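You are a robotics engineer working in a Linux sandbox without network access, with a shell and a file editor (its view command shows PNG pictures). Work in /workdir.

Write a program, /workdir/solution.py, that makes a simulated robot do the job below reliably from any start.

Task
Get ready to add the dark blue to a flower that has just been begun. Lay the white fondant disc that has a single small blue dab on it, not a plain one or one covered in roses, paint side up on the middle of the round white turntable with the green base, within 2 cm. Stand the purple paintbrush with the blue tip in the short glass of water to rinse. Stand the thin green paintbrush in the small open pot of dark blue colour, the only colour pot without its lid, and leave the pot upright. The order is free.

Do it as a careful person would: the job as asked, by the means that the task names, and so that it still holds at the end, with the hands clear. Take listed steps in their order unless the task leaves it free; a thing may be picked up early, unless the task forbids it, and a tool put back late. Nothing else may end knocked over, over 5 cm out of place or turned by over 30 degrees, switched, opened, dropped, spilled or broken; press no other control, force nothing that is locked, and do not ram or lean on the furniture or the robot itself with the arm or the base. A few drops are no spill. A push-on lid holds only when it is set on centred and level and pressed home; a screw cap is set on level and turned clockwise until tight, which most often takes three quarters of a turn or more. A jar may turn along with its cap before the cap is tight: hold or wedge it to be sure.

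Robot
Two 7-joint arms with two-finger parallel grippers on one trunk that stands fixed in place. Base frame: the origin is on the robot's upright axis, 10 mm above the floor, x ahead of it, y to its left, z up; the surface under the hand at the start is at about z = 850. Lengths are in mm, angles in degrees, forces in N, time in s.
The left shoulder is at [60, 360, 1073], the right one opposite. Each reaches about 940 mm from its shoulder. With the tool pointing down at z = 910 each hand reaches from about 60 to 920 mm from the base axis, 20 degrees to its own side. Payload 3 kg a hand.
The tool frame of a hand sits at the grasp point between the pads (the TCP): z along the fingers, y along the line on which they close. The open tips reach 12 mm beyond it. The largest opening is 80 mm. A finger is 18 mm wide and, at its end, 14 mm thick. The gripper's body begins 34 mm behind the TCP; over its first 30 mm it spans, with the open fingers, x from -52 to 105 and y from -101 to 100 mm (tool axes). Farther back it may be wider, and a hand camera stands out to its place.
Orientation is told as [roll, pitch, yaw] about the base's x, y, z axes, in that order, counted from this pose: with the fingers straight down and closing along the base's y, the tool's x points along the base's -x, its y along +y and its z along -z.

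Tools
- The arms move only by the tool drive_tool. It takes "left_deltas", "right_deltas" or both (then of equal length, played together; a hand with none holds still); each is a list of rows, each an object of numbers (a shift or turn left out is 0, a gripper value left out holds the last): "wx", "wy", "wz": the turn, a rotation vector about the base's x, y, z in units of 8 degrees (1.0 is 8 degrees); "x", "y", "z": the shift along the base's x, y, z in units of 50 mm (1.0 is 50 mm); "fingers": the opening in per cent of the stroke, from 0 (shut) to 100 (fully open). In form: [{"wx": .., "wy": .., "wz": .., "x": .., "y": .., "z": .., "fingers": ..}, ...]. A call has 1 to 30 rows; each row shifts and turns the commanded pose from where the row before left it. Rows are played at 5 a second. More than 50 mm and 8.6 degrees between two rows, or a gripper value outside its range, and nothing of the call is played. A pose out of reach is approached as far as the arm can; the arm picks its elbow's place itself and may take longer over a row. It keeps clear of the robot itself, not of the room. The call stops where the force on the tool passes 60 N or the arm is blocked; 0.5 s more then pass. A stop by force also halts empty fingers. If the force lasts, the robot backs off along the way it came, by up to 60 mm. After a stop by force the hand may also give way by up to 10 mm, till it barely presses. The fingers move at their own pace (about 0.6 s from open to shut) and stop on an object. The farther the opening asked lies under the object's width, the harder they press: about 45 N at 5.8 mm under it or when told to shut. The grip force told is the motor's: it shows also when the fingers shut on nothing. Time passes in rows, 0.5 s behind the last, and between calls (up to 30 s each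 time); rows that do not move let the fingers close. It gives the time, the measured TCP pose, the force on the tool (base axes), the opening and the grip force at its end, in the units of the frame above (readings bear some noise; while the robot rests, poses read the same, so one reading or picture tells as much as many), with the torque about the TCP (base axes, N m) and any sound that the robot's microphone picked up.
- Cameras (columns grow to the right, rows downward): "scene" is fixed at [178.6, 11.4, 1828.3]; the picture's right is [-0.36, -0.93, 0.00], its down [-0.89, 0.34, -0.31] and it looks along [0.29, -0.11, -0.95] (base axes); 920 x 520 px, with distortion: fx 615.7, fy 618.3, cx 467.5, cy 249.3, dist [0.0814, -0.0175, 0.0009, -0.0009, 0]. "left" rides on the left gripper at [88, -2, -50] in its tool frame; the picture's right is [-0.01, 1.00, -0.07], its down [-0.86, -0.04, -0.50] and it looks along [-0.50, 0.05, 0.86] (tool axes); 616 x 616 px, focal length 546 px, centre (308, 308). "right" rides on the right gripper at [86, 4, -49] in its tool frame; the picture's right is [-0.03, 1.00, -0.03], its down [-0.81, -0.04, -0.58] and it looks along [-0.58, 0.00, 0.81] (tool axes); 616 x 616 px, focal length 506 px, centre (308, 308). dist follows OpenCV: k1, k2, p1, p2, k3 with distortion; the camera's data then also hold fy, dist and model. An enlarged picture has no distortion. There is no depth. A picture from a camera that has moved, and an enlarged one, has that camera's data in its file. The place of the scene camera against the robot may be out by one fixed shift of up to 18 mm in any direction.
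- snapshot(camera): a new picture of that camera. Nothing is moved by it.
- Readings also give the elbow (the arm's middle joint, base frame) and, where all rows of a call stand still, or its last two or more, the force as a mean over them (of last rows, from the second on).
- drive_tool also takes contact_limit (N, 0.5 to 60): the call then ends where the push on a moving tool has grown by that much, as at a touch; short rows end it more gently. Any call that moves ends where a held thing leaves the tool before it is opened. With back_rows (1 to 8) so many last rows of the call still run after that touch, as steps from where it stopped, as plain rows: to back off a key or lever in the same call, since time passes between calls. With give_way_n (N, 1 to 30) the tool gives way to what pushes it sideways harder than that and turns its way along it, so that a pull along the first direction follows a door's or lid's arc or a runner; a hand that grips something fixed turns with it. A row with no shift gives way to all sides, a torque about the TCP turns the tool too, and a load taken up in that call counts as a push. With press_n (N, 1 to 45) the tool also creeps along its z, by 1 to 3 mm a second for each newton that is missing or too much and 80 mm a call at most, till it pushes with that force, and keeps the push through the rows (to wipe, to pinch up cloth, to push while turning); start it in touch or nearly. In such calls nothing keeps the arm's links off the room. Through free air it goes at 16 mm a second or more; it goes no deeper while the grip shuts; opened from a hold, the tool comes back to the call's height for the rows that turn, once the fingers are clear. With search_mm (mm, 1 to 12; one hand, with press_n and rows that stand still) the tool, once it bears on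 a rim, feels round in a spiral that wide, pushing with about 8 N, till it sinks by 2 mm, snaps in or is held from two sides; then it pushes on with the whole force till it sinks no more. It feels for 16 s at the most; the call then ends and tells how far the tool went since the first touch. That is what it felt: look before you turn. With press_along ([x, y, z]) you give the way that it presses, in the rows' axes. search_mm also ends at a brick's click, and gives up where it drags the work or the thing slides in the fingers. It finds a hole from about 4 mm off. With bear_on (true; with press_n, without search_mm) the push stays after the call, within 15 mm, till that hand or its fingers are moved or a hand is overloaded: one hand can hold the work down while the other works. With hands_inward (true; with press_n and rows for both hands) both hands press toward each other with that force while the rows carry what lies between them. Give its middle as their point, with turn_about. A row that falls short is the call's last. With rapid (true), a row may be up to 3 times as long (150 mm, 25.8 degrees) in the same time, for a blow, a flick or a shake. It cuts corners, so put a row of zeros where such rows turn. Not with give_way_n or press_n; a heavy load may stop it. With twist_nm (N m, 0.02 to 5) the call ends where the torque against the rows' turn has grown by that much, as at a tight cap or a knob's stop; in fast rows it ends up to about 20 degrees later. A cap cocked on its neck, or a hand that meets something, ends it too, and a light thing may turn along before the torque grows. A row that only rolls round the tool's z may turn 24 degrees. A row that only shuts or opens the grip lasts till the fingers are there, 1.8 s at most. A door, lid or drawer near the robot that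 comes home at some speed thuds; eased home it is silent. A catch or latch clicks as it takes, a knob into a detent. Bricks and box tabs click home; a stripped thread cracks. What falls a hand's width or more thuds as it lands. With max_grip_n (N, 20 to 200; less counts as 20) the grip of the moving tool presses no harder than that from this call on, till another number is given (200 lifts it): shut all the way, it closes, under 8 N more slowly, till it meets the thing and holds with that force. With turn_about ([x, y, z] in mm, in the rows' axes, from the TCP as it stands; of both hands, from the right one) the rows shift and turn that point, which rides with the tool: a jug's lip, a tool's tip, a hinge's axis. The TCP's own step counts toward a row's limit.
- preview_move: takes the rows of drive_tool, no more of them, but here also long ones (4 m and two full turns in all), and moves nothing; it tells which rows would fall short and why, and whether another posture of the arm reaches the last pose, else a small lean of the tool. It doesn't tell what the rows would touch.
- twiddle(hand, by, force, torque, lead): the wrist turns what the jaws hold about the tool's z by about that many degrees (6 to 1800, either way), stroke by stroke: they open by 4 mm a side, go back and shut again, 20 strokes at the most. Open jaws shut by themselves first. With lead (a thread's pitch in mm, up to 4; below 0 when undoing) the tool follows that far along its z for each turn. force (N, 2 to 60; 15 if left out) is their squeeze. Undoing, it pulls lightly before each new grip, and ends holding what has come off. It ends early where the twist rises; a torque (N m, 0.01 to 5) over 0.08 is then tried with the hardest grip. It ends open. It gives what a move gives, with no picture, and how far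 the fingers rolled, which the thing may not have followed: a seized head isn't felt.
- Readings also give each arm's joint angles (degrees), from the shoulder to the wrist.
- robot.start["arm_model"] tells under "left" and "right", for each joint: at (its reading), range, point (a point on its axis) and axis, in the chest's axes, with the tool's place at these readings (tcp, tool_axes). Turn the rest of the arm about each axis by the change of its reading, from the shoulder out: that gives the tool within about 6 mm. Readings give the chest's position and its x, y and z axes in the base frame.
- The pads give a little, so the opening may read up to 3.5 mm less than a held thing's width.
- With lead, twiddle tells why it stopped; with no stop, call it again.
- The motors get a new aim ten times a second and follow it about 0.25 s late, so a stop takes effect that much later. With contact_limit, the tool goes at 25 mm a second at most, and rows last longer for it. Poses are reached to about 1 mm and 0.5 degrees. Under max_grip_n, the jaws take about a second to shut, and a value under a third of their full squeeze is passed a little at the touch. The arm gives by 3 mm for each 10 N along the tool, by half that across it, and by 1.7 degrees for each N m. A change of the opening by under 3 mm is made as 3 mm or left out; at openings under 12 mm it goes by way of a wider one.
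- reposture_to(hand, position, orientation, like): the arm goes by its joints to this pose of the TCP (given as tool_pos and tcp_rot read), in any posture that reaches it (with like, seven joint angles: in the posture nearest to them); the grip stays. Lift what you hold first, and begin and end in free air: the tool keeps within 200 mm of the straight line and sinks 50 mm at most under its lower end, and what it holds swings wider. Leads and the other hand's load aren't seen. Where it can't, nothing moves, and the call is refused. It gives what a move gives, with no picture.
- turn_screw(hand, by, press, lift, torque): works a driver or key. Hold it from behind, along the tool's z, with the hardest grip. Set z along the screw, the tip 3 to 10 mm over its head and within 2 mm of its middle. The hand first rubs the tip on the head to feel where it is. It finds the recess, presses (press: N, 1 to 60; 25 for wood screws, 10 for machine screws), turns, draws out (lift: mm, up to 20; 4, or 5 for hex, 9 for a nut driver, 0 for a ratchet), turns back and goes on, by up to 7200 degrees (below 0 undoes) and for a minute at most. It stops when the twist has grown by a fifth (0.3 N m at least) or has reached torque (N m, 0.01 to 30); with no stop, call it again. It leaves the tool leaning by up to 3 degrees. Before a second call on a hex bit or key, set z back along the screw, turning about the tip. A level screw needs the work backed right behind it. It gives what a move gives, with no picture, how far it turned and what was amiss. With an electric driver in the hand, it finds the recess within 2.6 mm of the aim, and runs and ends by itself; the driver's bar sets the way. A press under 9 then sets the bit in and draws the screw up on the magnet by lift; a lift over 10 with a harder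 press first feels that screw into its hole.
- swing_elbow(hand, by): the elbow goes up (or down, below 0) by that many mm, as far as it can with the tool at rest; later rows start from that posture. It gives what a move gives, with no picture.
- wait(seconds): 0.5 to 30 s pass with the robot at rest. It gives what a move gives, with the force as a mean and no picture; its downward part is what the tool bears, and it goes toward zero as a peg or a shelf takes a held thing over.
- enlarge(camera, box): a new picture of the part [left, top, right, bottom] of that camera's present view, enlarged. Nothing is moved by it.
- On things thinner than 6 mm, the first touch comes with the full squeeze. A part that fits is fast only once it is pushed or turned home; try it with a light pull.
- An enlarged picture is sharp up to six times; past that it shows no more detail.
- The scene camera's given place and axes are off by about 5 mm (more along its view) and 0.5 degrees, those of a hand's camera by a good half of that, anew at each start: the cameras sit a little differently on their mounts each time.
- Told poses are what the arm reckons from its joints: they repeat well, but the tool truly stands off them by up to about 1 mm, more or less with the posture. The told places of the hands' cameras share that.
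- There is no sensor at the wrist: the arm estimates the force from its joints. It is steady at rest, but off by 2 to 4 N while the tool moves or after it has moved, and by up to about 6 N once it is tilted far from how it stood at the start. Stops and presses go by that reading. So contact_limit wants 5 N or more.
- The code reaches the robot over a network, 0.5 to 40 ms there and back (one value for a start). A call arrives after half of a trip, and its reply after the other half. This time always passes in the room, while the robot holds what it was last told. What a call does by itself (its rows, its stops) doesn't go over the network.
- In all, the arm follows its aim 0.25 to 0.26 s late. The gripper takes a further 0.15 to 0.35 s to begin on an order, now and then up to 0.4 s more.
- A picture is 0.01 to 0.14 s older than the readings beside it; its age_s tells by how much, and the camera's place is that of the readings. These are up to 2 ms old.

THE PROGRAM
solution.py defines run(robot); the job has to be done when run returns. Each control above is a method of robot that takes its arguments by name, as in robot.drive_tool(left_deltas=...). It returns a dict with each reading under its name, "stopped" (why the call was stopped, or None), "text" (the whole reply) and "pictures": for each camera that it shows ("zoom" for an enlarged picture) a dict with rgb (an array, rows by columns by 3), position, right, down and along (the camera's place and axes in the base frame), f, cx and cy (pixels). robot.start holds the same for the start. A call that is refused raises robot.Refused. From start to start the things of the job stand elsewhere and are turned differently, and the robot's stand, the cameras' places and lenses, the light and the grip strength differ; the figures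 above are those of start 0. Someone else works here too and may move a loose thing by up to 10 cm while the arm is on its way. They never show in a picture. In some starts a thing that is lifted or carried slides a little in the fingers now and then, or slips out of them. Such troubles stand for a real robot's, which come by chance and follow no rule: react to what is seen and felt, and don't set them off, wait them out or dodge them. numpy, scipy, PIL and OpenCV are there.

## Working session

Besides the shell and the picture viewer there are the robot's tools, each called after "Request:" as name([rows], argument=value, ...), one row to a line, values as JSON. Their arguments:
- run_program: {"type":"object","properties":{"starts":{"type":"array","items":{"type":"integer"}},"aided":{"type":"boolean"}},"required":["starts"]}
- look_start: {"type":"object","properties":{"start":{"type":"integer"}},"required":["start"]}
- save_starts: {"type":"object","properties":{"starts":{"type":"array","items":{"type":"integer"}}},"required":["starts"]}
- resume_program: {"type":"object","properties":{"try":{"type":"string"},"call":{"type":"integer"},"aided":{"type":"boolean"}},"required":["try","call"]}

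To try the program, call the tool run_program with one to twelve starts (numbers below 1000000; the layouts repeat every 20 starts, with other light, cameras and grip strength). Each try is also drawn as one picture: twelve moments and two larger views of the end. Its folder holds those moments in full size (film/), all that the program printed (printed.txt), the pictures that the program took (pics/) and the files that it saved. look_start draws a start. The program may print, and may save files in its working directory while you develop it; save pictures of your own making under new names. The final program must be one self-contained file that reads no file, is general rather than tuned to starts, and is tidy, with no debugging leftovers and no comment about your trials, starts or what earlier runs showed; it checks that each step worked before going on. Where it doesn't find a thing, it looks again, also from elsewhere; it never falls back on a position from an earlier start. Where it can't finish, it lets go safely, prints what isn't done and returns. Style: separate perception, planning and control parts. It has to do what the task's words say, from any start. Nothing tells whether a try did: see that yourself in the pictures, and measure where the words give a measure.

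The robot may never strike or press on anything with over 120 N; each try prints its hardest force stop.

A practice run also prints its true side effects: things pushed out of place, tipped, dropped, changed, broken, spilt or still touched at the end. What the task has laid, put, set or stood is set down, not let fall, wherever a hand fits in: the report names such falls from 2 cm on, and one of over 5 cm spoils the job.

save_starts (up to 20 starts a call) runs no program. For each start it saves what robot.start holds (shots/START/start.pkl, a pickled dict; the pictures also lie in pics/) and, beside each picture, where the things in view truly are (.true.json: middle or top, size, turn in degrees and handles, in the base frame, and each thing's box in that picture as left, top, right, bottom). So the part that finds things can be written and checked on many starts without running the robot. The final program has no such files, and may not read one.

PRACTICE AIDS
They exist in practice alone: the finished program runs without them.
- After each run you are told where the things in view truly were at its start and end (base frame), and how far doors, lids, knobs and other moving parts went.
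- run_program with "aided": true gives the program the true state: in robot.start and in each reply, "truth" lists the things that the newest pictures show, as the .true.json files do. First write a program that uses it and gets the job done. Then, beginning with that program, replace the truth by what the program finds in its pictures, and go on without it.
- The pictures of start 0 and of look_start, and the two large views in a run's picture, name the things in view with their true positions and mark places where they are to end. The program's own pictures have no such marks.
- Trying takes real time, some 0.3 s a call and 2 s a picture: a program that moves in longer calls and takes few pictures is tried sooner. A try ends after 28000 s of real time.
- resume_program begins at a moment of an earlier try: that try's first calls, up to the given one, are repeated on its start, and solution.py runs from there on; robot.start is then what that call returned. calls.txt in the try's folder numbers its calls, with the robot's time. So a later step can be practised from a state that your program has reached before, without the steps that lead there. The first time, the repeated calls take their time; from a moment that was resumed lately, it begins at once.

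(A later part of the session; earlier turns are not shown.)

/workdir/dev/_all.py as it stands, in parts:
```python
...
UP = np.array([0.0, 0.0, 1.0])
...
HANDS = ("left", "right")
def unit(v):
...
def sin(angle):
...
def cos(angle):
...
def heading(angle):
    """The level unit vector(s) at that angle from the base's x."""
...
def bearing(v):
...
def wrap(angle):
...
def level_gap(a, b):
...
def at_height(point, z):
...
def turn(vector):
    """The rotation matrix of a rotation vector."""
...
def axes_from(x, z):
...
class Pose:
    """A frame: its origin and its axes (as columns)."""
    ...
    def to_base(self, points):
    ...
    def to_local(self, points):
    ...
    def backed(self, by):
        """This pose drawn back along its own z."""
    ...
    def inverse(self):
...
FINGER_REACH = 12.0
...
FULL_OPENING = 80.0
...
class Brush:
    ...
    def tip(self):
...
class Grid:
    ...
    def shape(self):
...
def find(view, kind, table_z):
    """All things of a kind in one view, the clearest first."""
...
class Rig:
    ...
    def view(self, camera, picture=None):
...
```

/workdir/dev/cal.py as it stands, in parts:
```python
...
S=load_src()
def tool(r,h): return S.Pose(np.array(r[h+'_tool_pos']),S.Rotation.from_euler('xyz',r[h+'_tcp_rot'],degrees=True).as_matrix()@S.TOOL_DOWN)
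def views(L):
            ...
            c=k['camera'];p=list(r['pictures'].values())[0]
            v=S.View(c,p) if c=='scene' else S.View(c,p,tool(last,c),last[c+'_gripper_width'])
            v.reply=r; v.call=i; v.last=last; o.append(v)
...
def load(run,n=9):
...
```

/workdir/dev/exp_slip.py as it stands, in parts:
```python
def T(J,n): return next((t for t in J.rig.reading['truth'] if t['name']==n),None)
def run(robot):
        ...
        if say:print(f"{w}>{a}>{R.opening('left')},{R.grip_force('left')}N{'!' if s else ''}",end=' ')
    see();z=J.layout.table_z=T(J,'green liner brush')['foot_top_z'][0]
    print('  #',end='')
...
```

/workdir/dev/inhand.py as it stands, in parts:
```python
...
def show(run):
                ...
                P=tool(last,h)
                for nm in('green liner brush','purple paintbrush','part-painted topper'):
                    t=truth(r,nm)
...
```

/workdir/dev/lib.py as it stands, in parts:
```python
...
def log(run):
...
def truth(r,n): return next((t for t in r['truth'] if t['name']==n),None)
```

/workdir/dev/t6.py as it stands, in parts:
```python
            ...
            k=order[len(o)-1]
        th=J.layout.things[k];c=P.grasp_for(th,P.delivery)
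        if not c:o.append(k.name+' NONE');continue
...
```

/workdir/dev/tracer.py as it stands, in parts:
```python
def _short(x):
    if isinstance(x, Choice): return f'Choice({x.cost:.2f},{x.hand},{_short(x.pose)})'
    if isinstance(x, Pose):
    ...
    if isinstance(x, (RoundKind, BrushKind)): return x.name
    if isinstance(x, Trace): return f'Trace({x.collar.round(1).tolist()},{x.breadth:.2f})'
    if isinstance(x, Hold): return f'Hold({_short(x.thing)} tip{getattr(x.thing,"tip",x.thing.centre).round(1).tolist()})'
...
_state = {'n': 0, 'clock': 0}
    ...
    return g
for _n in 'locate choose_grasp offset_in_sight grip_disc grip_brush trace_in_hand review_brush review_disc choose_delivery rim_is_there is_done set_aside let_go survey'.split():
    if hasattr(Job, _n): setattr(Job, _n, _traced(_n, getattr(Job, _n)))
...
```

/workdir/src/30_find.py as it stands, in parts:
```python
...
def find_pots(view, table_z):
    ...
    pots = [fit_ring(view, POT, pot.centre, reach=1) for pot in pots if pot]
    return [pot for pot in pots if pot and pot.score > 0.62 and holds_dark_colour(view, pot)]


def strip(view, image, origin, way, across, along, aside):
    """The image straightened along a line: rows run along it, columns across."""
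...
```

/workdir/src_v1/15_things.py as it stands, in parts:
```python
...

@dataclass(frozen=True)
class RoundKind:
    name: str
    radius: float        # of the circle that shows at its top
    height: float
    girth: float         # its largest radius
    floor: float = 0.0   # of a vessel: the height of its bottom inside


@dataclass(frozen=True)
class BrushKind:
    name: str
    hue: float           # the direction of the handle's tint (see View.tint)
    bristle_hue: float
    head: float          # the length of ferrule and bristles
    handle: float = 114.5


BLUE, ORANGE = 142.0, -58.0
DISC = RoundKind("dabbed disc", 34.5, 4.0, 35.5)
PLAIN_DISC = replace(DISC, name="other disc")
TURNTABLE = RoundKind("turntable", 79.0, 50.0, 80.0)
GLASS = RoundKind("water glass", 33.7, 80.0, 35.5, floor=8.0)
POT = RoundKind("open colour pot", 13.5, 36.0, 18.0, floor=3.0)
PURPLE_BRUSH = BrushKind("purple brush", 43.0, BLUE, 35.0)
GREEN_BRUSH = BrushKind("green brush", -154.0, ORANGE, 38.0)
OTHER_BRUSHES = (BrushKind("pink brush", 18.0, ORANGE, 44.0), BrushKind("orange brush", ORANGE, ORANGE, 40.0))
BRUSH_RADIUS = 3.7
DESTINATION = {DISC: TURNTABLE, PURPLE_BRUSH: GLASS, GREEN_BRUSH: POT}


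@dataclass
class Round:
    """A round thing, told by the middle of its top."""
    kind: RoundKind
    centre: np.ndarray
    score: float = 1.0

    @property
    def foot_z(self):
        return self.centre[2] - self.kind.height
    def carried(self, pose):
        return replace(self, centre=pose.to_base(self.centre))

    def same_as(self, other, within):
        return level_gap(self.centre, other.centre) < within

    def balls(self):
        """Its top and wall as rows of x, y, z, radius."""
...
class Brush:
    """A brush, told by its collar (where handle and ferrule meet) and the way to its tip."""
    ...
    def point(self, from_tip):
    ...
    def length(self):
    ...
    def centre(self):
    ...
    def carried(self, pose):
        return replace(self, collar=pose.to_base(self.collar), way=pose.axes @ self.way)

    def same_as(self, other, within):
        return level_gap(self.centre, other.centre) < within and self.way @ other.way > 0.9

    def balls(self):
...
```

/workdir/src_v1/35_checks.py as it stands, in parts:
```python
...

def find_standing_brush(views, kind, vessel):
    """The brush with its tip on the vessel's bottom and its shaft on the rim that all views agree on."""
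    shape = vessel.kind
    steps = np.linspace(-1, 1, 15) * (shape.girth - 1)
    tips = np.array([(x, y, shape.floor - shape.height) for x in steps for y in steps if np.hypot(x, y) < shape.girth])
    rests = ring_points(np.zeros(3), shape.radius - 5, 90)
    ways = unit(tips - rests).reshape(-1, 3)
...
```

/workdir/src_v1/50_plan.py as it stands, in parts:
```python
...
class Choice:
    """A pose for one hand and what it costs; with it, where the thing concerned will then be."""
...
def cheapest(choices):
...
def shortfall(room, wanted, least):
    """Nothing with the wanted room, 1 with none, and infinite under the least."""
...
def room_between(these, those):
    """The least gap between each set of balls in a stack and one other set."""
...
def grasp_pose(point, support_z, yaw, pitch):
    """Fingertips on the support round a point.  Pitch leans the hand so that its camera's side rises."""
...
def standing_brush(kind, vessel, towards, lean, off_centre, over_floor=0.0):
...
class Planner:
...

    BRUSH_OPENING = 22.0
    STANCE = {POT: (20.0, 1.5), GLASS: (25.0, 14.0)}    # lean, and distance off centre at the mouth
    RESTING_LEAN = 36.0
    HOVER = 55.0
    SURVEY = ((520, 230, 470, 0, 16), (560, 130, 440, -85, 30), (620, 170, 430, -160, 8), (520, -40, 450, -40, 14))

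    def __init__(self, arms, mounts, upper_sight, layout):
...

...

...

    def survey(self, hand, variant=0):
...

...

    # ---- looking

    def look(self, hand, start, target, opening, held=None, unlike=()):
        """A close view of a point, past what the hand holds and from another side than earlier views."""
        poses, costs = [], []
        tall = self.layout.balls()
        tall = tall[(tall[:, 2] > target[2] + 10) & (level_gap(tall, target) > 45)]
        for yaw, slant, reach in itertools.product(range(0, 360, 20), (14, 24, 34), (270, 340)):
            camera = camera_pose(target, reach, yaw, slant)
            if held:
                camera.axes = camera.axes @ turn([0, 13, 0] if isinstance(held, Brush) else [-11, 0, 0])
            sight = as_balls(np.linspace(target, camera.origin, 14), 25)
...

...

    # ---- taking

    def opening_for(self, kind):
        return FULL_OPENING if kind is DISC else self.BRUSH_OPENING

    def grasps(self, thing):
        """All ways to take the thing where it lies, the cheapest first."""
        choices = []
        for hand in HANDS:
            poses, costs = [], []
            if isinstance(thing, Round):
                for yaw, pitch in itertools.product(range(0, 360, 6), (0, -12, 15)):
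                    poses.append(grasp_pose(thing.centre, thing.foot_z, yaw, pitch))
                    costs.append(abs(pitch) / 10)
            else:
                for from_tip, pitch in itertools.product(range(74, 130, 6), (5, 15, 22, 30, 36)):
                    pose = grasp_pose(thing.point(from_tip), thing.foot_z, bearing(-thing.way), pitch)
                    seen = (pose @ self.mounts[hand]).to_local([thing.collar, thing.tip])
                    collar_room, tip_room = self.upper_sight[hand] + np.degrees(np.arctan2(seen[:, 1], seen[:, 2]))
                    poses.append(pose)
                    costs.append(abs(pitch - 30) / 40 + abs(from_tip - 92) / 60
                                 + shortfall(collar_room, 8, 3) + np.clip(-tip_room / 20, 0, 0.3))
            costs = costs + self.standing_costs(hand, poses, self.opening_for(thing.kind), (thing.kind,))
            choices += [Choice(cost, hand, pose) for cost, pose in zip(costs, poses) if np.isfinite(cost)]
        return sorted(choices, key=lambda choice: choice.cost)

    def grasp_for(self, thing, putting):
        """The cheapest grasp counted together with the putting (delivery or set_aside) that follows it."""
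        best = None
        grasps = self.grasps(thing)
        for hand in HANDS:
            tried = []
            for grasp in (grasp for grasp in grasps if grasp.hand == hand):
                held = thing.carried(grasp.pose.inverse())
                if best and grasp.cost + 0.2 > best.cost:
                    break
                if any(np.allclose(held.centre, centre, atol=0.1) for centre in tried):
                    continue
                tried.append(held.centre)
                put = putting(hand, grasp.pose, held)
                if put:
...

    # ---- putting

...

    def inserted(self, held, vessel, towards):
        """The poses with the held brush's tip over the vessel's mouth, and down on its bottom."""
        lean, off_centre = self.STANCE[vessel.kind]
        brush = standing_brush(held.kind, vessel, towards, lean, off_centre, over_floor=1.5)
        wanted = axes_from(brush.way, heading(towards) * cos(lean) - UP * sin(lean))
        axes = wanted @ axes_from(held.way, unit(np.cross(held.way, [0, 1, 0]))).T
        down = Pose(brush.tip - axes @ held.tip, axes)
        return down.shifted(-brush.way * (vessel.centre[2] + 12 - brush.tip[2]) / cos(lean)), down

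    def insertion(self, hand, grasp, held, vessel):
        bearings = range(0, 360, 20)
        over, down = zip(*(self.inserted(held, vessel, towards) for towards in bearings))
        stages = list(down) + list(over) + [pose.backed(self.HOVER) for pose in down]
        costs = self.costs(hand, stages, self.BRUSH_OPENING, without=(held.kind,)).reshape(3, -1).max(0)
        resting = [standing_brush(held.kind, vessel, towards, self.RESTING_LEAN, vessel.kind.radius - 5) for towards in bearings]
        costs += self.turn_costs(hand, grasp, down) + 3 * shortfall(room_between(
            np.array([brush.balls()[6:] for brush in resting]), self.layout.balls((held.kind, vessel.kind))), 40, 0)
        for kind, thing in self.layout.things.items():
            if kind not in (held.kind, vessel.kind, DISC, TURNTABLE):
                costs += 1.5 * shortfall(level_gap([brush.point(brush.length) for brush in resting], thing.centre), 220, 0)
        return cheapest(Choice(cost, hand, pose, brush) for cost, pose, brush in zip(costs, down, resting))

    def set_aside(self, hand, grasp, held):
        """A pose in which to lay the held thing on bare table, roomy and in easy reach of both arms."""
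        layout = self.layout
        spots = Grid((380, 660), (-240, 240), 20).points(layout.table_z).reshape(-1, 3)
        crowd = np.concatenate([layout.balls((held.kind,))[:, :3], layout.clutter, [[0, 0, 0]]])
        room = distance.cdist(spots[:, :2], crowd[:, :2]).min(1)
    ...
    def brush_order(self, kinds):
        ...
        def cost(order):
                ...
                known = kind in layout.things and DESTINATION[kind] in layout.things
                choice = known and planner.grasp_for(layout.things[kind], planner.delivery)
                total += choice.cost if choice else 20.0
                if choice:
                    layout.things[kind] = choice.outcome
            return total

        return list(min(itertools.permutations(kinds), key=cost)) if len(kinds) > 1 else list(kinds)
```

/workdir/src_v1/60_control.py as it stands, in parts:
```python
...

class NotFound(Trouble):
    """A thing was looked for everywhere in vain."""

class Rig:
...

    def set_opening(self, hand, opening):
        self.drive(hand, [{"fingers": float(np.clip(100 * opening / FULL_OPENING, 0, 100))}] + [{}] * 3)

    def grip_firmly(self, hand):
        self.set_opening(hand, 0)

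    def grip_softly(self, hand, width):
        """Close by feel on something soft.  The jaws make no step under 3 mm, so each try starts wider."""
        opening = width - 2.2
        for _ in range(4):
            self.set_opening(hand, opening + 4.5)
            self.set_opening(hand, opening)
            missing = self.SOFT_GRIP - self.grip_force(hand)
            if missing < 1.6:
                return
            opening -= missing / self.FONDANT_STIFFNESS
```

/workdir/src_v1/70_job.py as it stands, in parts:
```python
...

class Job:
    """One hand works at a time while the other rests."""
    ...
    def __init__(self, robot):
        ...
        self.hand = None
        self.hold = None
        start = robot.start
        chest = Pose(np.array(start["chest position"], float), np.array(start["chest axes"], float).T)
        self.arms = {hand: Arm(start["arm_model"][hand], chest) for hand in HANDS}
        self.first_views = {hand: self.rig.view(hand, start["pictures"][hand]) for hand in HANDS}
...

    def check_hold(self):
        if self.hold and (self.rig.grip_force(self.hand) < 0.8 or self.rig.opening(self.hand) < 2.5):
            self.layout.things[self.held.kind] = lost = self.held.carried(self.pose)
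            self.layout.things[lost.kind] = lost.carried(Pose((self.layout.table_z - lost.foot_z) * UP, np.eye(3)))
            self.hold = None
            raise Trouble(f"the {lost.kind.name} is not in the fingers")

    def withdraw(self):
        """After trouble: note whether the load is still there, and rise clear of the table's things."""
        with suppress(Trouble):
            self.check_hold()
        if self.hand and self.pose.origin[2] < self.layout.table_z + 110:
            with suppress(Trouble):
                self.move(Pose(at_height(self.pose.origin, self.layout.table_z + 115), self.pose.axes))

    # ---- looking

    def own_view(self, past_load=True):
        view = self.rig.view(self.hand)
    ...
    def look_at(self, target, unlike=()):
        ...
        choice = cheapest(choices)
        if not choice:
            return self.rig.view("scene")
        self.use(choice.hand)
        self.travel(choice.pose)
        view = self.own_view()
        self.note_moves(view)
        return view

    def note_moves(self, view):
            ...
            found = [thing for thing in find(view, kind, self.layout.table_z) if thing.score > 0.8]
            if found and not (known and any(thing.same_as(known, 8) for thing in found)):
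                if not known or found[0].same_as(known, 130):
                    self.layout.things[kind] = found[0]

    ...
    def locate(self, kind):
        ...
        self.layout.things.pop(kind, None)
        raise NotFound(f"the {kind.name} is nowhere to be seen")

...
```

```bash
cd /workdir && sed -i 's/pot.score > 0.62 and holds/pot.score > 0.73 and holds/' src/30_find.py && python3 - <<'E'
s=open('src/35_checks.py').read()
a=s.index('@dataclass\nclass Trace');b=s.index('def find_standing_brush')
s=s[:a]+'''@dataclass
class Trace:
    """Where a brush's collar and the root of its bristles show, counted from where the collar is expected."""
    collar: float
    root: float = None


class BrushStrip:
    """A hand's view of a brush between or just beyond its own fingers, straightened along that brush."""

    ALONG = np.arange(-115, 55, 0.25)
    ASIDE = np.arange(-16, 16, 0.1)
    LEAST_COLOUR = 0.08

    def __init__(self, view, brush):
        self.kind = brush.kind
        self.across = unit(np.cross(view.tool.axes[:, 2], brush.way))
        self.tint, seen = strip(view, view.tint, brush.collar, brush.way, self.across, self.ALONG, self.ASIDE)
        self.seen = seen[:, np.abs(self.ASIDE) < 7].all(1)
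        colour = (self.tint @ heading(self.kind.hue)[:2]) * self.seen[:, None]
        flank = ndimage.uniform_filter1d(colour, 20, axis=1)
        ridge = ndimage.uniform_filter1d(colour, 60, axis=1) - (np.roll(flank, 55, 1) + np.roll(flank, -55, 1)) / 2
        self.column = np.argmax(np.sqrt(np.clip(ridge, 0, 1)).sum(0) * (np.abs(self.ASIDE) < 9))
        self.handle = np.clip(ridge[:, self.column], 0, np.sort(ridge[:, self.column])[-40])

    def offset(self):
        """How far to the side the handle shows, if it does."""
        shows = self.handle[self.seen & (self.ALONG < 0)] > self.LEAST_COLOUR
        return self.ASIDE[self.column] * self.across if shows.sum() > max(24, 0.6 * len(shows)) else None

    def step(self, profile, rows, around, reach):
        """The place within reach where the profile rises most, if that is distinct and in view."""
        rise = np.convolve(profile, np.r_[np.ones(rows), -np.ones(rows)] / rows, "same")
        rise *= np.abs(self.ALONG - around) < reach
        row = rise.argmax()
        distinct = rise[row] > self.LEAST_COLOUR and rise[row - 1] and rise[row + 1]
        return self.ALONG[row] if distinct and self.seen[row - rows:row + 12].all() else None

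    def trace(self):
        collar = self.step(-self.handle, 24, 0, 20)
        if collar is None:
            return None
        bristles = (self.tint @ heading(self.kind.bristle_hue)[:2])[:, self.column - 5:self.column + 6].mean(1)
        return Trace(collar, self.step(bristles, 10, collar + self.kind.ferrule, 0.25 * self.kind.ferrule))


def slipped_brush(eye, grip, brush, before, now):
    """The held brush after sliding through and turning about the grip, from two traces of it.

    All is in the tool frame.  A slide moves the collar across the picture; a turn takes the ferrule
    towards or away from the camera, which shows in its length."""
    def moved(slide, angle):
        swing = turn([0, angle, 0])
        return replace(brush, collar=grip + swing @ (brush.collar + slide * brush.way - grip), way=swing @ brush.way)

    def as_traced(point):
        normal = np.cross([0, 1, 0], brush.way)
        scale = (brush.collar - eye) @ normal / ((point - eye) @ normal)
        return (eye + scale * (point - eye) - brush.collar) @ brush.way

    def misses(slip):
        guess = moved(*slip)
        root = guess.collar + (before.root - before.collar) * guess.way
        return np.array([as_traced(guess.collar) - now.collar, as_traced(root) - now.root]) + before.collar

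    slide = [now.collar - before.collar, 0.0]
    if None in (before.root, now.root) or abs(misses(slide)[1]) < 1.4:
        return moved(*slide)
    return moved(*optimize.least_squares(misses, slide).x)


'''+s[b:]
s=s.replace("shape.radius - 5, 90","shape.rest, 90").replace("steps = np.linspace(-1, 1, 15) * (shape.girth - 1)","steps = np.linspace(-1, 1, 19) * (shape.girth + 6)").replace("if np.hypot(x, y) < shape.girth])","\n                     if np.hypot(x, y) < shape.girth + 7])").replace("for y in steps \n","for y in steps\n")
open('src/35_checks.py','w').write(s)

s=open('src/15_things.py').read()
s=s.replace('''    floor: float = 0.0   # of a vessel: the height of its bottom inside
''','''    floor: float = 0.0   # of a vessel: the height of its bottom inside
    rest: float = 0.0    # of a vessel: how far off centre a brush that leans on the rim passes the mouth
''').replace('''    head: float          # the length of ferrule and bristles
''','''    head: float          # the length of ferrule and bristles
    ferrule: float = 26.0
''').replace("floor=8.0)","floor=8.0, rest=28.0)").replace("floor=3.0)","floor=2.0, rest=8.2)")
open('src/15_things.py','w').write(s)
E
cd dev; cat > t8.py <<'E'
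from cal import *
for run in sys.argv[1:]:
    L,V,C=load(run);held=None
    for v in V:
        if v.camera=='scene':continue
        w=v.last[v.camera+'_gripper_width']
        if not 3<w<9: held=None;continue
        if held is None:
            for k,n in ((S.GREEN_BRUSH,'green liner brush'),(S.PURPLE_BRUSH,'purple paintbrush')):
                t=truth(v.reply,n)
                if t and np.linalg.norm(v.tool.to_local(t['centre']))<80:
                    u=-S.heading(t['yaw']);held=S.Brush(k,S.at_height(t['centre'],C.table_z+3.7)+u*(k.handle-k.head)/2,u).carried(v.tool.inverse())
                    held=S.replace(held,collar=held.collar*[1,0,1],way=S.unit(held.way*[1,0,1]));print('\n',run[-7:],n[:5],end=': ')
        if held is None: continue
        B=S.BrushStrip(v,held.carried(v.tool));t=B.trace()
        print(f'#{v.call}',t and (float(t.collar),t.root and float(t.root-t.collar)),round(B.ASIDE[B.column],1),'' if B.offset() is not None else 'X',end='; ')
E
python3 t8.py 007_start0 008_start{1,2,3,4,5,6}
```

```text
 _start0 green: #61 (2.0, 27.5) 0.1 ; #64 (2.25, 27.25) 0.4 ; #65 (2.25, 27.5) 0.3 ; #68 (1.75, 27.25) 0.6 ; #69 (1.75, 27.25) 0.5 ; #71 (2.25, None) 0.5 ; 
 _start0 purpl: #92 (1.5, None) -0.3 ; #95 (2.0, None) 0.1 ; #96 (2.0, None) 0.1 ; #99 (1.5, None) 0.3 ; #100 (1.5, None) 0.4 ; #102 (-14.75, None) 0.1 ; 
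 _start1 purpl: #63 (1.25, 27.0) -0.1 ; #66 (1.25, 27.0) -0.2 ; #67 (1.0, 27.0) -0.1 ; #70 (1.0, 27.0) 0.1 ; #71 (1.25, 26.75) 0.1 ; #73 (-8.75, None) 0.1 ; 
 _start1 green: #97 None -7.6 X; #98 None -7.8 X; #102 None -7.1 X; #103 None -6.9 X; #105 None -6.9 X; 
 _start2 purpl: #61 (-0.25, 27.75) 0.5 ; #64 (0.75, None) 0.1 ; #65 (0.75, None) -0.0 ; #69 (1.25, None) 0.1 ; #71 (1.0, None) 0.4 ; #72 (1.0, None) 0.4 ; #74 (2.0, None) 0.3 ; 
 _start2 green: #95 (0.5, 27.25) -0.3 ; #98 (0.75, 27.25) -0.0 ; #99 (0.75, 27.25) -0.3 ; #102 (0.75, 26.75) -0.4 ; #103 (0.75, 26.75) -0.4 ; #105 (0.5, None) -0.8 ; 
 _start3 green: #60 (2.5, 27.5) -0.4 ; #63 (3.5, 27.25) -0.6 ; #64 (3.75, 27.0) -0.5 ; #67 (3.75, 27.0) -0.3 ; #69 (3.75, 27.25) -0.3 ; #70 (3.75, 27.25) -0.2 ; #72 (3.5, 27.25) -0.3 ; 
 _start3 purpl: #109 (13.25, None) -0.0 ; #112 (13.0, None) -0.1 ; #113 (13.0, None) -0.1 ; #117 (12.75, None) 1.0 ; #118 (12.75, None) 1.0 ; #120 (0.0, None) 0.4 ; 
 _start4 purpl: #71 (1.5, None) 0.1 ; #74 (1.25, None) 0.1 ; #75 (1.0, None) 0.1 ; #78 (2.0, None) -0.0 ; #79 (2.0, None) -0.0 ; #81 (-9.5, None) 0.4 ; 
 _start4 green: #102 (13.5, 27.5) 0.5 ; #105 (13.75, 27.5) 0.1 ; #106 (13.5, 27.5) 0.2 ; #109 (13.5, 27.75) 0.6 ; #110 (13.5, 27.5) 0.7 ; #112 (13.5, 27.75) 0.7 ; 
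 _start5 purpl: #63 (3.75, 27.5) -0.0 ; #66 (3.75, 27.75) -0.7 ; #67 (3.75, 27.5) -0.6 ; #70 (3.5, 27.75) -0.4 ; #71 (3.5, 27.75) -0.4 ; #73 (-18.5, None) -0.6 ; 
 _start5 green: #94 (5.0, 27.5) -0.5 ; #97 (5.25, 27.25) -0.2 ; #98 (5.25, 27.25) -0.2 ; #101 (4.75, 27.25) 0.2 ; #103 (5.0, 27.25) -0.0 ; #105 (5.25, 27.0) -0.1 ; #106 (5.25, 27.0) -0.2 ; #108 (5.0, 27.0) -0.1 ; 
 _start6 purpl: #87 (-0.25, None) -0.2 ; #90 (-0.5, None) -0.4 ; #91 (-0.5, None) -0.3 ; #95 (3.0, None) -0.4 ; #97 (2.75, None) -0.3 ; #98 (2.75, None) -0.3 ; #100 None 0.1 ; 
 _start6 green: #121 (8.5, None) -0.3 ; #124 (8.25, None) 0.6 ; #125 (8.25, None) 0.6 ; #128 (8.5, None) 0.6 ; #129 (8.5, None) 0.6 ; #131 (8.25, None) 0.7 ; 
```

```bash
cd /workdir && python3 - <<'E'
def sub(f,*pairs):
    s=open(f).read()
    for a,b in pairs:
        assert s.count(a)==1,(f,a,s.count(a))
        s=s.replace(a,b)
    open(f,'w').write(s)
def between(f,a,b,new):
    s=open(f).read();i=s.index(a);j=s.index(b,i) if b else len(s);open(f,'w').write(s[:i]+new+s[j:])
open('dev/ed.py','w').write('''def sub(f,*pairs):
    f='/workdir/src/'+f;s=open(f).read()
    for a,b in pairs:
        assert s.count(a)==1,(f,a,s.count(a))
        s=s.replace(a,b)
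    open(f,'w').write(s)
def between(f,a,b,new):
    f='/workdir/src/'+f;s=open(f).read();i=s.index(a);j=s.index(b,i) if b else len(s);open(f,'w').write(s[:i]+new+s[j:])
''')
sub('src/15_things.py',('ferrule: float = 26.0','ferrule: float = 27.3'))
sub('src/35_checks.py',('< 1.4:','< 1.1:'))
f='src/50_plan.py'
between(f,'    BRUSH_OPENING = 22.0','    HOVER =','''    BRUSH_OPENING = 18.0
    # A brush goes into a vessel by stages: (lean, distance off centre at the mouth, height of the tip over the bottom).
    # In the low pot it has to be let go just as it will rest, or it topples out over the rim.
    STAGES = {POT: ((20, 1.5, 46), (22, 1.5, 7), (36, POT.rest, 0)), GLASS: ((25, 14, 84), (25, 14, 1.5))}
    RESTING_LEAN = 37.0
''')
sub(f,("itertools.product(range(0, 360, 20), (14, 24, 34), (270, 340)):","itertools.product(range(0, 360, 20), (14, 24, 34), reaches):"),
("""        poses, costs = [], []
        tall =""","""        poses, costs = [], []
        reaches = (200, 270) if isinstance(held, Brush) else (270, 340)
        tall ="""),
("turn([0, 13, 0] if","turn([0, 14, 0] if"))
between(f,'    def grasps(self, thing):','    # ---- putting','''    def sight_margins(self, hand, held):
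        """By what angles a held brush's collar and tip lie inside the hand's own view."""
        seen = self.mounts[hand].to_local([held.collar, held.tip])
        return self.upper_sight[hand] + np.degrees(np.arctan2(seen[:, 1], seen[:, 2]))

    def disc_grasps(self, disc, any_way):
        for yaw, pitch in itertools.product(range(0, 360, 6), (0, -12, 15, 30, 42) if any_way else (0, -12, 15)):
            yield abs(pitch) / 10, grasp_pose(disc.centre, disc.foot_z, yaw, pitch)

    def brush_grasps(self, hand, brush, any_way):
        """Grasps of the handle that keep the collar in view, or, just to move the brush, whatever holds it."""
        pitches = (-18, -8, 5, 15, 22, 30, 36, 44)
        if any_way:
            places = [(from_tip, -1) for from_tip in range(66, 144, 11)] + [(from_tip, 1) for from_tip in range(32, 122, 11)]
            for (from_tip, sense), pitch in itertools.product(places, pitches):
                yield (abs(pitch - 15) / 40 + abs(from_tip - 76) / 60,
                       grasp_pose(brush.point(from_tip), brush.foot_z, bearing(sense * brush.way), pitch))
            return
        for from_tip, pitch in itertools.product(range(74, 130, 6), pitches):
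            pose = grasp_pose(brush.point(from_tip), brush.foot_z, bearing(-brush.way), pitch)
            collar_margin, tip_margin = self.sight_margins(hand, brush.carried(pose.inverse()))
            yield (abs(pitch - 30) / 40 + abs(from_tip - 92) / 60 + shortfall(collar_margin, 8, 3)
                   + np.clip(-tip_margin / 20, 0, 0.3), pose)

    def grasps(self, hand, thing, any_way):
        """The clear ways for that hand to take the thing where it lies, the cheapest first."""
        options = self.disc_grasps(thing, any_way) if thing.kind is DISC else self.brush_grasps(hand, thing, any_way)
        costs, poses = zip(*options)
        without = (thing.kind, TURNTABLE) if thing.foot_z > self.layout.table_z + 30 else (thing.kind,)
        costs = costs + self.standing_costs(hand, poses, self.opening_for(thing.kind), without)
        return [Choice(costs[index], hand, poses[index]) for index in np.argsort(costs) if np.isfinite(costs[index])]

    def grasp_to_deliver(self, thing):
        """The cheapest grasp, counted together with the delivery that follows it."""
        best = None
        for hand in HANDS:
            tried = []
            for grasp in self.grasps(hand, thing, any_way=False):
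                held = thing.carried(grasp.pose.inverse())
                if best and grasp.cost + 0.2 > best.cost:
                    break
                if any(np.allclose(held.centre, centre, atol=0.1) for centre in tried):
                    continue
                tried.append(held.centre)
                put = self.delivery(hand, grasp.pose, held)
                if put:
                    best = cheapest([best, Choice(grasp.cost + put.cost, hand, grasp.pose, put.outcome)])
        return best

    def grasp_for(self, thing):
        """A grasp that allows the delivery, or, where that is too tight, one to move the thing: it has no outcome."""
        direct = self.grasp_to_deliver(thing)
        if direct and direct.cost < self.RELAY_COST:
            return direct
        loose = cheapest(grasp for hand in HANDS for grasp in self.grasps(hand, thing, any_way=True)[:1])
        aside = loose and self.set_aside(loose.hand, loose.pose, thing.carried(loose.pose.inverse()))
        onward = aside and self.grasp_to_deliver(aside.outcome)
        return cheapest([direct, onward and replace(loose, cost=loose.cost + onward.cost + self.RELAY_COST)])

''')
sub(f,("    HOVER = 55.0\n","    HOVER = 55.0\n    RELAY_COST = 3.0\n"),("planner.grasp_for(layout.things[kind], planner.delivery)","planner.grasp_for(layout.things[kind])"),
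("""                if choice:
                    layout.things[kind] = choice.outcome""","""                if choice and choice.outcome:
                    layout.things[kind] = choice.outcome"""))
between(f,'    def inserted(self','    def set_aside','''    def inserted(self, held, vessel, towards):
        """The poses for the stages of a held brush, from over the vessel's mouth down to its bottom."""
        poses = []
        for lean, off_centre, over_floor in self.STAGES[vessel.kind]:
            brush = standing_brush(held.kind, vessel, towards, lean, off_centre, over_floor)
            wanted = axes_from(brush.way, heading(towards) * cos(lean) - UP * sin(lean))
            axes = wanted @ axes_from(held.way, unit(np.cross(held.way, [0, 1, 0]))).T
            poses.append(Pose(brush.tip - axes @ held.tip, axes))
        return poses

    def insertion(self, hand, grasp, held, vessel):
        """The best bearing for the brush to lean to: clear for the hand, and out of the way afterwards."""
        bearings = range(0, 360, 20)
        stages = list(zip(*(self.inserted(held, vessel, towards) for towards in bearings)))
        down = stages[-1]
        poses = [pose for stage in stages for pose in stage] + [pose.backed(self.HOVER) for pose in down]
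        costs = self.costs(hand, poses, self.BRUSH_OPENING, without=(held.kind,)).reshape(-1, len(down)).max(0)
        resting = [standing_brush(held.kind, vessel, towards, self.RESTING_LEAN, vessel.kind.rest) for towards in bearings]
        shafts = np.array([brush.balls()[6:] for brush in resting])
        costs += 3 * shortfall(room_between(shafts, self.layout.balls((held.kind, vessel.kind))), 40, 0)
        costs += self.turn_costs(hand, grasp, down)
        for kind, thing in self.layout.things.items():
            if kind not in (held.kind, vessel.kind, DISC, TURNTABLE):
                costs += 1.5 * shortfall(level_gap(shafts[:, -1], thing.centre), 220, 0)
        return cheapest(Choice(cost, hand, pose, brush) for cost, pose, brush in zip(costs, down, resting))

''')
f='src/60_control.py'
between(f,'    def set_opening',None,'''    def set_opening(self, hand, opening):
        self.drive(hand, [{"fingers": float(np.clip(100 * opening / FULL_OPENING, 0, 100))}])

    def grip(self, hand, opening=0.0):
        self.set_opening(hand, opening)
        self.drive(hand, [{}])

    def release(self, hand, opening):
        for _ in range(3):
            self.set_opening(hand, opening)
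            if self.opening(hand) > opening - 3:
                return
        raise Trouble(f"the {hand} fingers do not open")

    def grip_softly(self, hand, width):
        """Close by feel on something soft.  The jaws make small steps badly, so each try starts well open."""
        opening = width - 1.5
        for _ in range(6):
            self.grip(hand, opening)
            missing = self.SOFT_GRIP - self.grip_force(hand)
            if missing < 1.6:
                return True
            opening -= min(2.0, missing / self.FONDANT_STIFFNESS)
            self.set_opening(hand, opening + 10)
        return False

''')
f='src/70_job.py'
between(f,'@dataclass\nclass Hold','class Job','''@dataclass
class Hold:
    """What the working hand holds, in its tool frame: as it was taken, and as it sits now."""
    grasp: Pose
    taken: object
    thing: object
    deliverable: bool
    trace: Trace = None


''')
between(f,'    def check_hold','    # ---- looking','''    def check_hold(self):
        """If the load has left the fingers, reckon it to lie below them."""
        if self.hold and (self.rig.grip_force(self.hand) < 0.8 or self.rig.opening(self.hand) < 2.5):
            lying = self.held.carried(self.hold.grasp)
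            shift = at_height(self.pose.to_base(self.held.centre) - lying.centre, self.layout.table_z - lying.foot_z)
            self.layout.things[lying.kind] = lying.shifted(shift)
            self.hold = None
            raise Trouble(f"the {lying.kind.name} has left the fingers")

    def withdraw(self):
        """After trouble: note whether the load is still there, and rise clear of the table's things."""
        with suppress(Trouble):
            self.check_hold()
        if self.hand and self.pose.origin[2] < self.layout.table_z + 110:
            with suppress(Trouble):
                self.move(Pose(at_height(self.pose.origin, self.layout.table_z + 115), self.pose.axes))

''')
sub(f,("""            if found and not (known and any(thing.same_as(known, 8) for thing in found)):
                if not known or found[0].same_as(known, 130):
                    self.layout.things[kind] = found[0]""","""            still_there = known and any(thing.same_as(known, 8) for thing in found)
            if found and not still_there and (not known or found[0].same_as(known, 130)):
                self.layout.things[kind] = found[0]"""))
between(f,'    # ---- taking',None,'''    # ---- taking

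    def choose_grasp(self, thing):
        choice = self.planner.grasp_for(thing)
        if not choice:
            raise Impossible(f"there is no clear way to take the {thing.kind.name}")
        return choice

    def offset_in_sight(self, thing):
        """How far the thing under the hand lies from where it is thought to."""
        view = self.own_view()
        if thing.kind is DISC:
            ring = fit_ring(view, DISC, thing.centre, reach=5, least_seen=0.3)
            offset = ring.centre - thing.centre if ring and ring.score > 0.6 else None
        else:
            offset = BrushStrip(view, thing).offset()
        if offset is None or np.linalg.norm(offset) > 7:
            raise Trouble(f"the {thing.kind.name} is not under the hand")
        return offset

    def take(self, kind):
        """Come down on the thing, making sure at each height that it still lies there; grip and lift it."""
        if DESTINATION[kind] not in self.layout.things:
            self.locate(DESTINATION[kind])
        likely = kind in self.layout.things and self.planner.grasp_for(self.layout.things[kind])
        if likely:
            self.use(likely.hand)
        thing = self.locate(kind)
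        choice = self.choose_grasp(thing)
        self.use(choice.hand)
        grasp = choice.pose
        self.rig.set_opening(self.hand, self.planner.opening_for(kind))
        self.travel(grasp.shifted(Planner.HOVER * UP))
        for height, speed in ((14, 25), (2.5, 10)):
            offset = self.offset_in_sight(thing)
            thing, grasp = thing.shifted(offset), grasp.shifted(offset)
            self.move(grasp.shifted(height * UP), speed=speed, guarded=True)
        self.rig.touch_down(self.hand, grasp.origin[2])
        self.rig.nudge_up(self.hand, 0.4)
        held = thing.shifted(self.offset_in_sight(thing)).carried(self.pose.inverse())
        try:
            held, trace = self.grip_disc(held) if kind is DISC else self.grip_brush(held, bool(choice.outcome))
        except Trouble:
            self.rig.release(self.hand, self.planner.opening_for(kind))
            raise
        self.hold = Hold(self.pose, held, held, bool(choice.outcome), trace)
        del self.layout.things[kind]
        self.move(self.pose.shifted(20 * UP), speed=30)

    def grip_disc(self, disc):
        if not self.rig.grip_softly(self.hand, 2 * DISC.radius):
            raise Trouble("the fingers did not close on the disc")
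        return replace(disc, centre=disc.centre * [1, 0, 1]), None

    def grip_brush(self, brush, collar_in_view):
        self.rig.grip(self.hand)
        if not 2.5 < self.rig.opening(self.hand) < 11:
            raise Trouble(f"the fingers did not close on the {brush.kind.name}")
        brush = replace(brush, collar=brush.collar * [1, 0, 1], way=unit(brush.way * [1, 0, 1]))
        if not collar_in_view:
            return brush, None
        trace = self.trace_in_hand(brush)
        return brush.shifted(trace.collar * brush.way), Trace(0.0, trace.root and trace.root - trace.collar)

    def trace_in_hand(self, held):
        trace = BrushStrip(self.own_view(past_load=False), held.carried(self.pose)).trace()
        if not trace:
            raise Trouble(f"the {held.kind.name} can't be made out in the fingers")
        return trace

    def review_brush(self):
        """See how the brush sits in the fingers now."""
        hold = self.hold
        grip = hold.taken.collar + hold.taken.way * ((FINGER_REACH * UP - hold.taken.collar) @ hold.taken.way)
        eye = self.planner.mounts[self.hand].origin
        hold.thing = slipped_brush(eye, grip, hold.taken, hold.trace, self.trace_in_hand(hold.taken))

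    # ---- putting

    def lay(self, pose, place=None):
        """Set the held thing down flat, on the table or on a place whose rim is watched; let go and rise."""
        self.travel(pose.shifted(Planner.HOVER * UP))
        for height, speed in ((12, 25), (3, 10)):
            if place:
                self.check_rim(place, 0.12)
            self.move(pose.shifted(height * UP), speed=speed, guarded=True)
        self.rig.touch_down(self.hand, pose.origin[2])
        self.rig.nudge_up(self.hand, 0.6)
        self.let_go(self.held.carried(self.pose))
        self.move(self.pose.shifted(Planner.HOVER * UP), speed=40)

    def let_go(self, outcome):
        self.rig.release(self.hand, self.planner.opening_for(outcome.kind))
        self.hold = None
        self.layout.things[outcome.kind] = outcome

    def set_aside(self):
        choice = self.planner.set_aside(self.hand, self.hold.grasp, self.held)
        pose = choice.pose if choice else self.hold.grasp
        try:
            self.lay(pose)
        except Trouble:
            self.layout.bare = self.layout.bare[level_gap(self.layout.bare, pose.origin) > 90]
            raise

    def choose_delivery(self):
        choice = self.planner.delivery(self.hand, self.hold.grasp, self.held)
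        if not choice:
            self.hold.deliverable = False
            raise Trouble(f"the {self.held.kind.name} has to be taken in another way")
        return choice

    def check_rim(self, place, least_seen):
        """Make sure that the place's rim shows where it should, if that share of it is in view."""
        ring = fit_ring(self.own_view(), place.kind, place.centre, reach=4, least_seen=least_seen)
        if ring and not (ring.score > 0.55 and ring.same_as(place, 4 + place.kind.radius / 20)):
            raise Trouble(f"the {place.kind.name} is not where it was")

    def deliver_disc(self, look_first):
        turntable = self.locate(TURNTABLE) if look_first else self.layout.things[TURNTABLE]
        self.lay(self.choose_delivery().pose, turntable)

    def deliver_brush(self):
        vessel = self.locate(DESTINATION[self.held.kind])
        self.review_brush()
        outcome = self.choose_delivery().outcome
        towards = bearing(-outcome.way)
        self.travel(self.planner.inserted(self.held, vessel, towards)[0].shifted(20 * UP))
        way_in = [self.pose]
        try:
            for stage in range(len(Planner.STAGES[vessel.kind])):
                self.review_brush()
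                self.move(self.planner.inserted(self.held, vessel, towards)[stage], speed=20, guarded=True)
                way_in.append(self.pose)
                self.check_rim(vessel, 0.3)
        except Trouble:
            with suppress(Trouble):
                self.check_hold()
            with suppress(Trouble):
                self.move(*(way_in[::-1] if self.hold else [self.pose.backed(Planner.HOVER)]), speed=30)
            raise
        self.let_go(outcome)
        self.move(self.pose.backed(Planner.HOVER), speed=50)

    # ---- checking

    def disc_on(self, turntable, views):
        discs = [disc for disc in find(views[-1], DISC, turntable.centre[2]) if disc.same_as(turntable, 12)]
        return discs[0] if discs else None

    def is_done(self, kind):
        """Whether the thing shows in its place, looked at from up to three sides."""
        place = self.locate(DESTINATION[kind])
        views = [self.last_view]
        while True:
            thing = self.disc_on(place, views) if kind is DISC else find_standing_brush(views[-2:], kind, place)
            if thing:
                self.layout.things[kind] = thing
            if thing or len(views) == 3:
                return bool(thing)
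            views.append(self.look_at(place.centre, [view.pose.origin for view in views]))

    def may_be_done(self, kind):
        thing, place = self.layout.things.get(kind), self.layout.things.get(DESTINATION[kind])
        return bool(thing and place and level_gap(thing.centre, place.centre) < 70)

    # ---- the whole

    def carry(self, kind):
        """One try.  A thing that could not be delivered twice running is laid down to be taken anew."""
        fresh = not self.hold
        if fresh:
            self.take(kind)
        deliverable, self.hold.deliverable = self.hold.deliverable, self.hold.deliverable and fresh
        if not deliverable:
            self.set_aside()
        elif kind is DISC:
            self.deliver_disc(look_first=not fresh)
        else:
            self.deliver_brush()

    def bring(self, kind):
        """Take the thing to its destination, unless it shows there already; try until it does."""
        self.done.discard(kind)
        for tries_left in range(self.TRIES, -1, -1):
            try:
                if self.may_be_done(kind) and self.is_done(kind):
                    self.done.add(kind)
                    break
                if tries_left:
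                    self.carry(kind)
            except Trouble as trouble:
                print(f"{kind.name}: {trouble}")
                self.withdraw()
                if isinstance(trouble, Impossible):
                    break
        self.free_the_hand()

    def free_the_hand(self):
        for _ in range(self.TRIES):
            if self.hold:
                try:
                    self.set_aside()
                except Trouble:
                    self.withdraw()

    def work(self):
        """Do each part, then go over them all once more, since a later part may have undone an earlier one."""
        self.survey()
        self.bring(DISC)
        brushes = self.planner.brush_order([PURPLE_BRUSH, GREEN_BRUSH])
        for kind in brushes + [DISC] + brushes:
            self.bring(kind)

    def stand_clear(self):
        self.free_the_hand()
        with suppress(Trouble):
            self.use(None)


def run(robot):
    job = Job(robot)
    try:
        job.work()
    except Trouble as trouble:
        print(f"Stopped: {trouble}")
    finally:
        job.stand_clear()
    for kind, place in DESTINATION.items():
        print(f"{'Done' if kind in job.done else 'Not done'}: {kind.name} to {place.name}")
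''')
sub(f,("        self.hold = None\n        start =","        self.hold = None\n        self.last_view = None\n        self.done = set()\n        start ="),
("""        if not choice:
            return self.rig.view("scene")
        self.use(choice.hand)
        self.travel(choice.pose)
        view = self.own_view()
        self.note_moves(view)
        return view
""","""        if choice:
            self.use(choice.hand)
            self.travel(choice.pose)
        self.last_view = self.own_view() if choice else self.rig.view("scene")
        self.note_moves(self.last_view)
        return self.last_view
"""),("raise NotFound(","raise Impossible("))
sub('src/60_control.py',('''class NotFound(Trouble):
    """A thing was looked for everywhere in vain."""''','''class Impossible(Trouble):
    """Trying the same again would not help."""'''))
sub('src/15_things.py',('''        return replace(self, centre=pose.to_base(self.centre))
''','''        return replace(self, centre=pose.to_base(self.centre))

    def shifted(self, shift):
        return replace(self, centre=self.centre + shift)
'''),('''way=pose.axes @ self.way)
''','''way=pose.axes @ self.way)

    def shifted(self, shift):
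        return replace(self, collar=self.collar + shift)
'''))
sub('src/35_checks.py',('''that all views agree on."""
''','''that two or more views agree on."""
    if len(views) < 2:
        return None
'''))
E
python3 - <<'E'
s=open('/workdir/dev/tracer.py').read()
s=s.replace("f'Trace({x.collar.round(1).tolist()},{x.breadth:.2f})'","f'Trace({x.collar},{x.root})'").replace("review_brush review_disc choose_delivery rim_is_there","choose_delivery check_rim").replace("{x.hand},{_short(x.pose)})","{x.hand},{_short(x.pose)},{bool(x.outcome)})")
s+='''_fr = fit_ring
def fit_ring(view, kind, centre, reach=3.0, least_seen=0.55):
    r = _fr(view, kind, centre, reach, least_seen)
    if least_seen < 0.5: print(f"  #{_state['n']}   ring {kind.name} {r and ((r.centre - centre)[:2].round(1).tolist(), round(float(r.score), 2))}")
    return r
'''
open('/workdir/dev/tracer.py','w').write(s)
E
sh dev/build.sh log; cd dev; sed -i 's/P.grasp_for(th,P.delivery)/P.grasp_for(th)/; s/if not c:o.append(k.name+. NONE.);continue/if not c or not c.outcome:o.append(k.name+(f" RELAY {c.cost:.1f}" if c else " NONE"));continue/' t6.py; python3 t6.py
```

```text
1817 solution.py
0 4.8s dabb r c0.1 tilt0 yaw-138 | gree l c0.4 tilt30 yaw-90 g91 to-120 | purp r c0.8 tilt36 yaw-57 g104 to-20
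1 4.9s dabb r c0.2 tilt0 yaw-0 | purp r c0.7 tilt36 yaw-57 g104 to-20 | gree l c0.4 tilt30 yaw-91 g91 to160
2 5.6s dabb r c0.0 tilt0 yaw-168 | purp l c4.4 tilt8 yaw-59 g104 to-80 | gree l c0.0 tilt30 yaw-92 g91 to-100
3 2.9s dabb r c0.0 tilt0 yaw-0 | gree l c0.4 tilt22 yaw-89 g91 to-140 | purp r c1.5 tilt30 yaw-56 g127 to120
4 5.1s dabb r c0.0 tilt0 yaw-0 | purp r c0.6 tilt36 yaw-52 g104 to-20 | gree l c0.5 tilt30 yaw-85 g91 to160
5 3.9s dabb r c0.1 tilt0 yaw-0 | purp r c0.5 tilt36 yaw-57 g104 to-40 | gree l c0.3 tilt30 yaw-91 g91 to180
6 2.1s dabb r c0.0 tilt0 yaw-0 | purp r c2.2 tilt5 yaw-51 g116 to120 | gree l c1.1 tilt36 yaw-85 g128 to-80
7 2.1s dabb r c0.1 tilt0 yaw60 | purp r c1.4 tilt30 yaw-59 g115 to-60 | gree l c0.0 tilt30 yaw-93 g91 to-100
8 3.3s dabb r c0.0 tilt0 yaw84 | purp r c1.4 tilt36 yaw-60 g122 to-20 | gree l c0.6 tilt22 yaw-93 g91 to180
9 2.0s dabb r c0.2 tilt0 yaw72 | purp r c1.1 tilt36 yaw-59 g122 to-20 | gree l c0.1 tilt30 yaw-92 g91 to-120
10 3.0s dabb r c0.3 tilt0 yaw114 | purp r c1.8 tilt5 yaw-60 g110 to40 | gree l c0.1 tilt30 yaw-93 g91 to-120
11 3.8s dabb r c0.2 tilt0 yaw24 | purp r c0.7 tilt36 yaw-60 g104 to-20 | gree l c0.6 tilt22 yaw-93 g79 to-140
12 1.9s dabb r c0.2 tilt0 yaw-132 | gree l c0.2 tilt30 yaw-85 g91 to-140 | purp r c0.8 tilt30 yaw-52 g121 to-20
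13 7.0s dabb r c0.0 tilt0 yaw114 | purp r c1.2 tilt36 yaw-56 g104 to-20 | gree l c0.6 tilt30 yaw-89 g91 to140
14 2.9s dabb r c0.0 tilt0 yaw30 | purp r c0.6 tilt36 yaw-59 g104 to-40 | gree l c0.1 tilt30 yaw-92 g91 to-120
15 2.7s dabb r c0.3 tilt0 yaw48 | gree l c0.2 tilt30 yaw-86 g91 to-120 | purp r c1.4 tilt30 yaw-53 g115 to120
16 4.4s dabb r c0.0 tilt0 yaw30 | gree l c0.6 tilt22 yaw-86 g73 to-120 | purp r c1.1 tilt30 yaw-53 g103 to0
17 4.5s dabb r c0.0 tilt0 yaw42 | purp l c3.6 tilt8 yaw-51 g110 to-80 | gree l c0.5 tilt22 yaw-84 g91 to160
18 2.6s dabb r c0.1 tilt0 yaw-0 | purp r c1.4 tilt22 yaw-60 g109 to60 | gree l c0.1 tilt30 yaw-94 g91 to-120
19 3.0s dabb r c0.1 tilt0 yaw114 | purp r c0.5 tilt30 yaw-60 g103 to-60 | gree l c0.0 tilt30 yaw-93 g91 to-100
```

```bash
cd /workdir/dev && cat > sm.py <<'E'
from cal import *
def tb(t,k):
    u=S.heading(t['yaw'])*S.sin(t['tilt'])+S.UP*S.cos(t['tilt'])
    return S.Brush(k,np.array(t['centre'])+u*(k.handle-k.head)/2,u)
for d in sorted(sum((glob.glob(f'/workdir/runs/{a}*') for a in sys.argv[1:]),[]),key=lambda d:(d.split('_')[0],int(d.split('start')[1].split('_')[0]))):
    run=d.split('/')[-1];L=log(run);o=[run];T={};prevw={};gmax=0;fmax=0
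    for i,(n,k,r) in enumerate(L):
        old=dict(T)
        for t in (r.get('truth') or [])[::-1]:
            if not(t['name']=='gel colour pot' and t['centre'][0]>780):T[t['name']]=t
        if n!='drive_tool':continue
        h='left' if 'left_deltas' in k else 'right';w=r[h+'_gripper_width']
        fmax=max(fmax,np.linalg.norm(r[h+'_contact_force']))
        if w>50:gmax=max(gmax,r[h+'_finger_force'])
        if r['stopped'] and not(k.get('contact_limit')==6 and 'as much as' in r['stopped']) and 'fingers' not in k[h+'_deltas'][0]:o.append(f"[#{i} {r['stopped'][25:70]}]")
        if T and prevw.get(h,80)<9<w and old['green liner brush']['tilt']>130 and np.linalg.norm(np.array(r[h+'_tool_pos'])-old['green liner brush']['centre'])<60:
            t=old['green liner brush'];b=tb(t,S.GREEN_BRUSH);p=old['gel colour pot']
            o.append(f"rel L{180-t['tilt']} tip{S.level_gap(b.tip,p['centre']):.1f} z{b.tip[2]-p['foot_top_z'][0]:.1f} pt{p['tilt']}")
        prevw[h]=w
    if T:
        p0=truth(L[0][2],'gel colour pot');p=T['gel colour pot']
        o.append(f"| disc {S.level_gap(T['part-painted topper']['centre'],T['turntable plate']['centre']):.0f} green {180-T['green liner brush']['tilt']} purple {180-T['purple paintbrush']['tilt']}"+(f" pot {S.level_gap(p['centre'],p0['centre']):.0f}mm {S.wrap(p['yaw']-p0['yaw']):.0f}deg" if p0 else ''))
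    o.append(f"grip {gmax} F {fmax:.0f}")
    print(*o)
    for l in open(d+'/out.txt'):
        if not l.startswith(('  #','Done')):print('     ',l[:150].rstrip())
E
```

```text
(no output)
```

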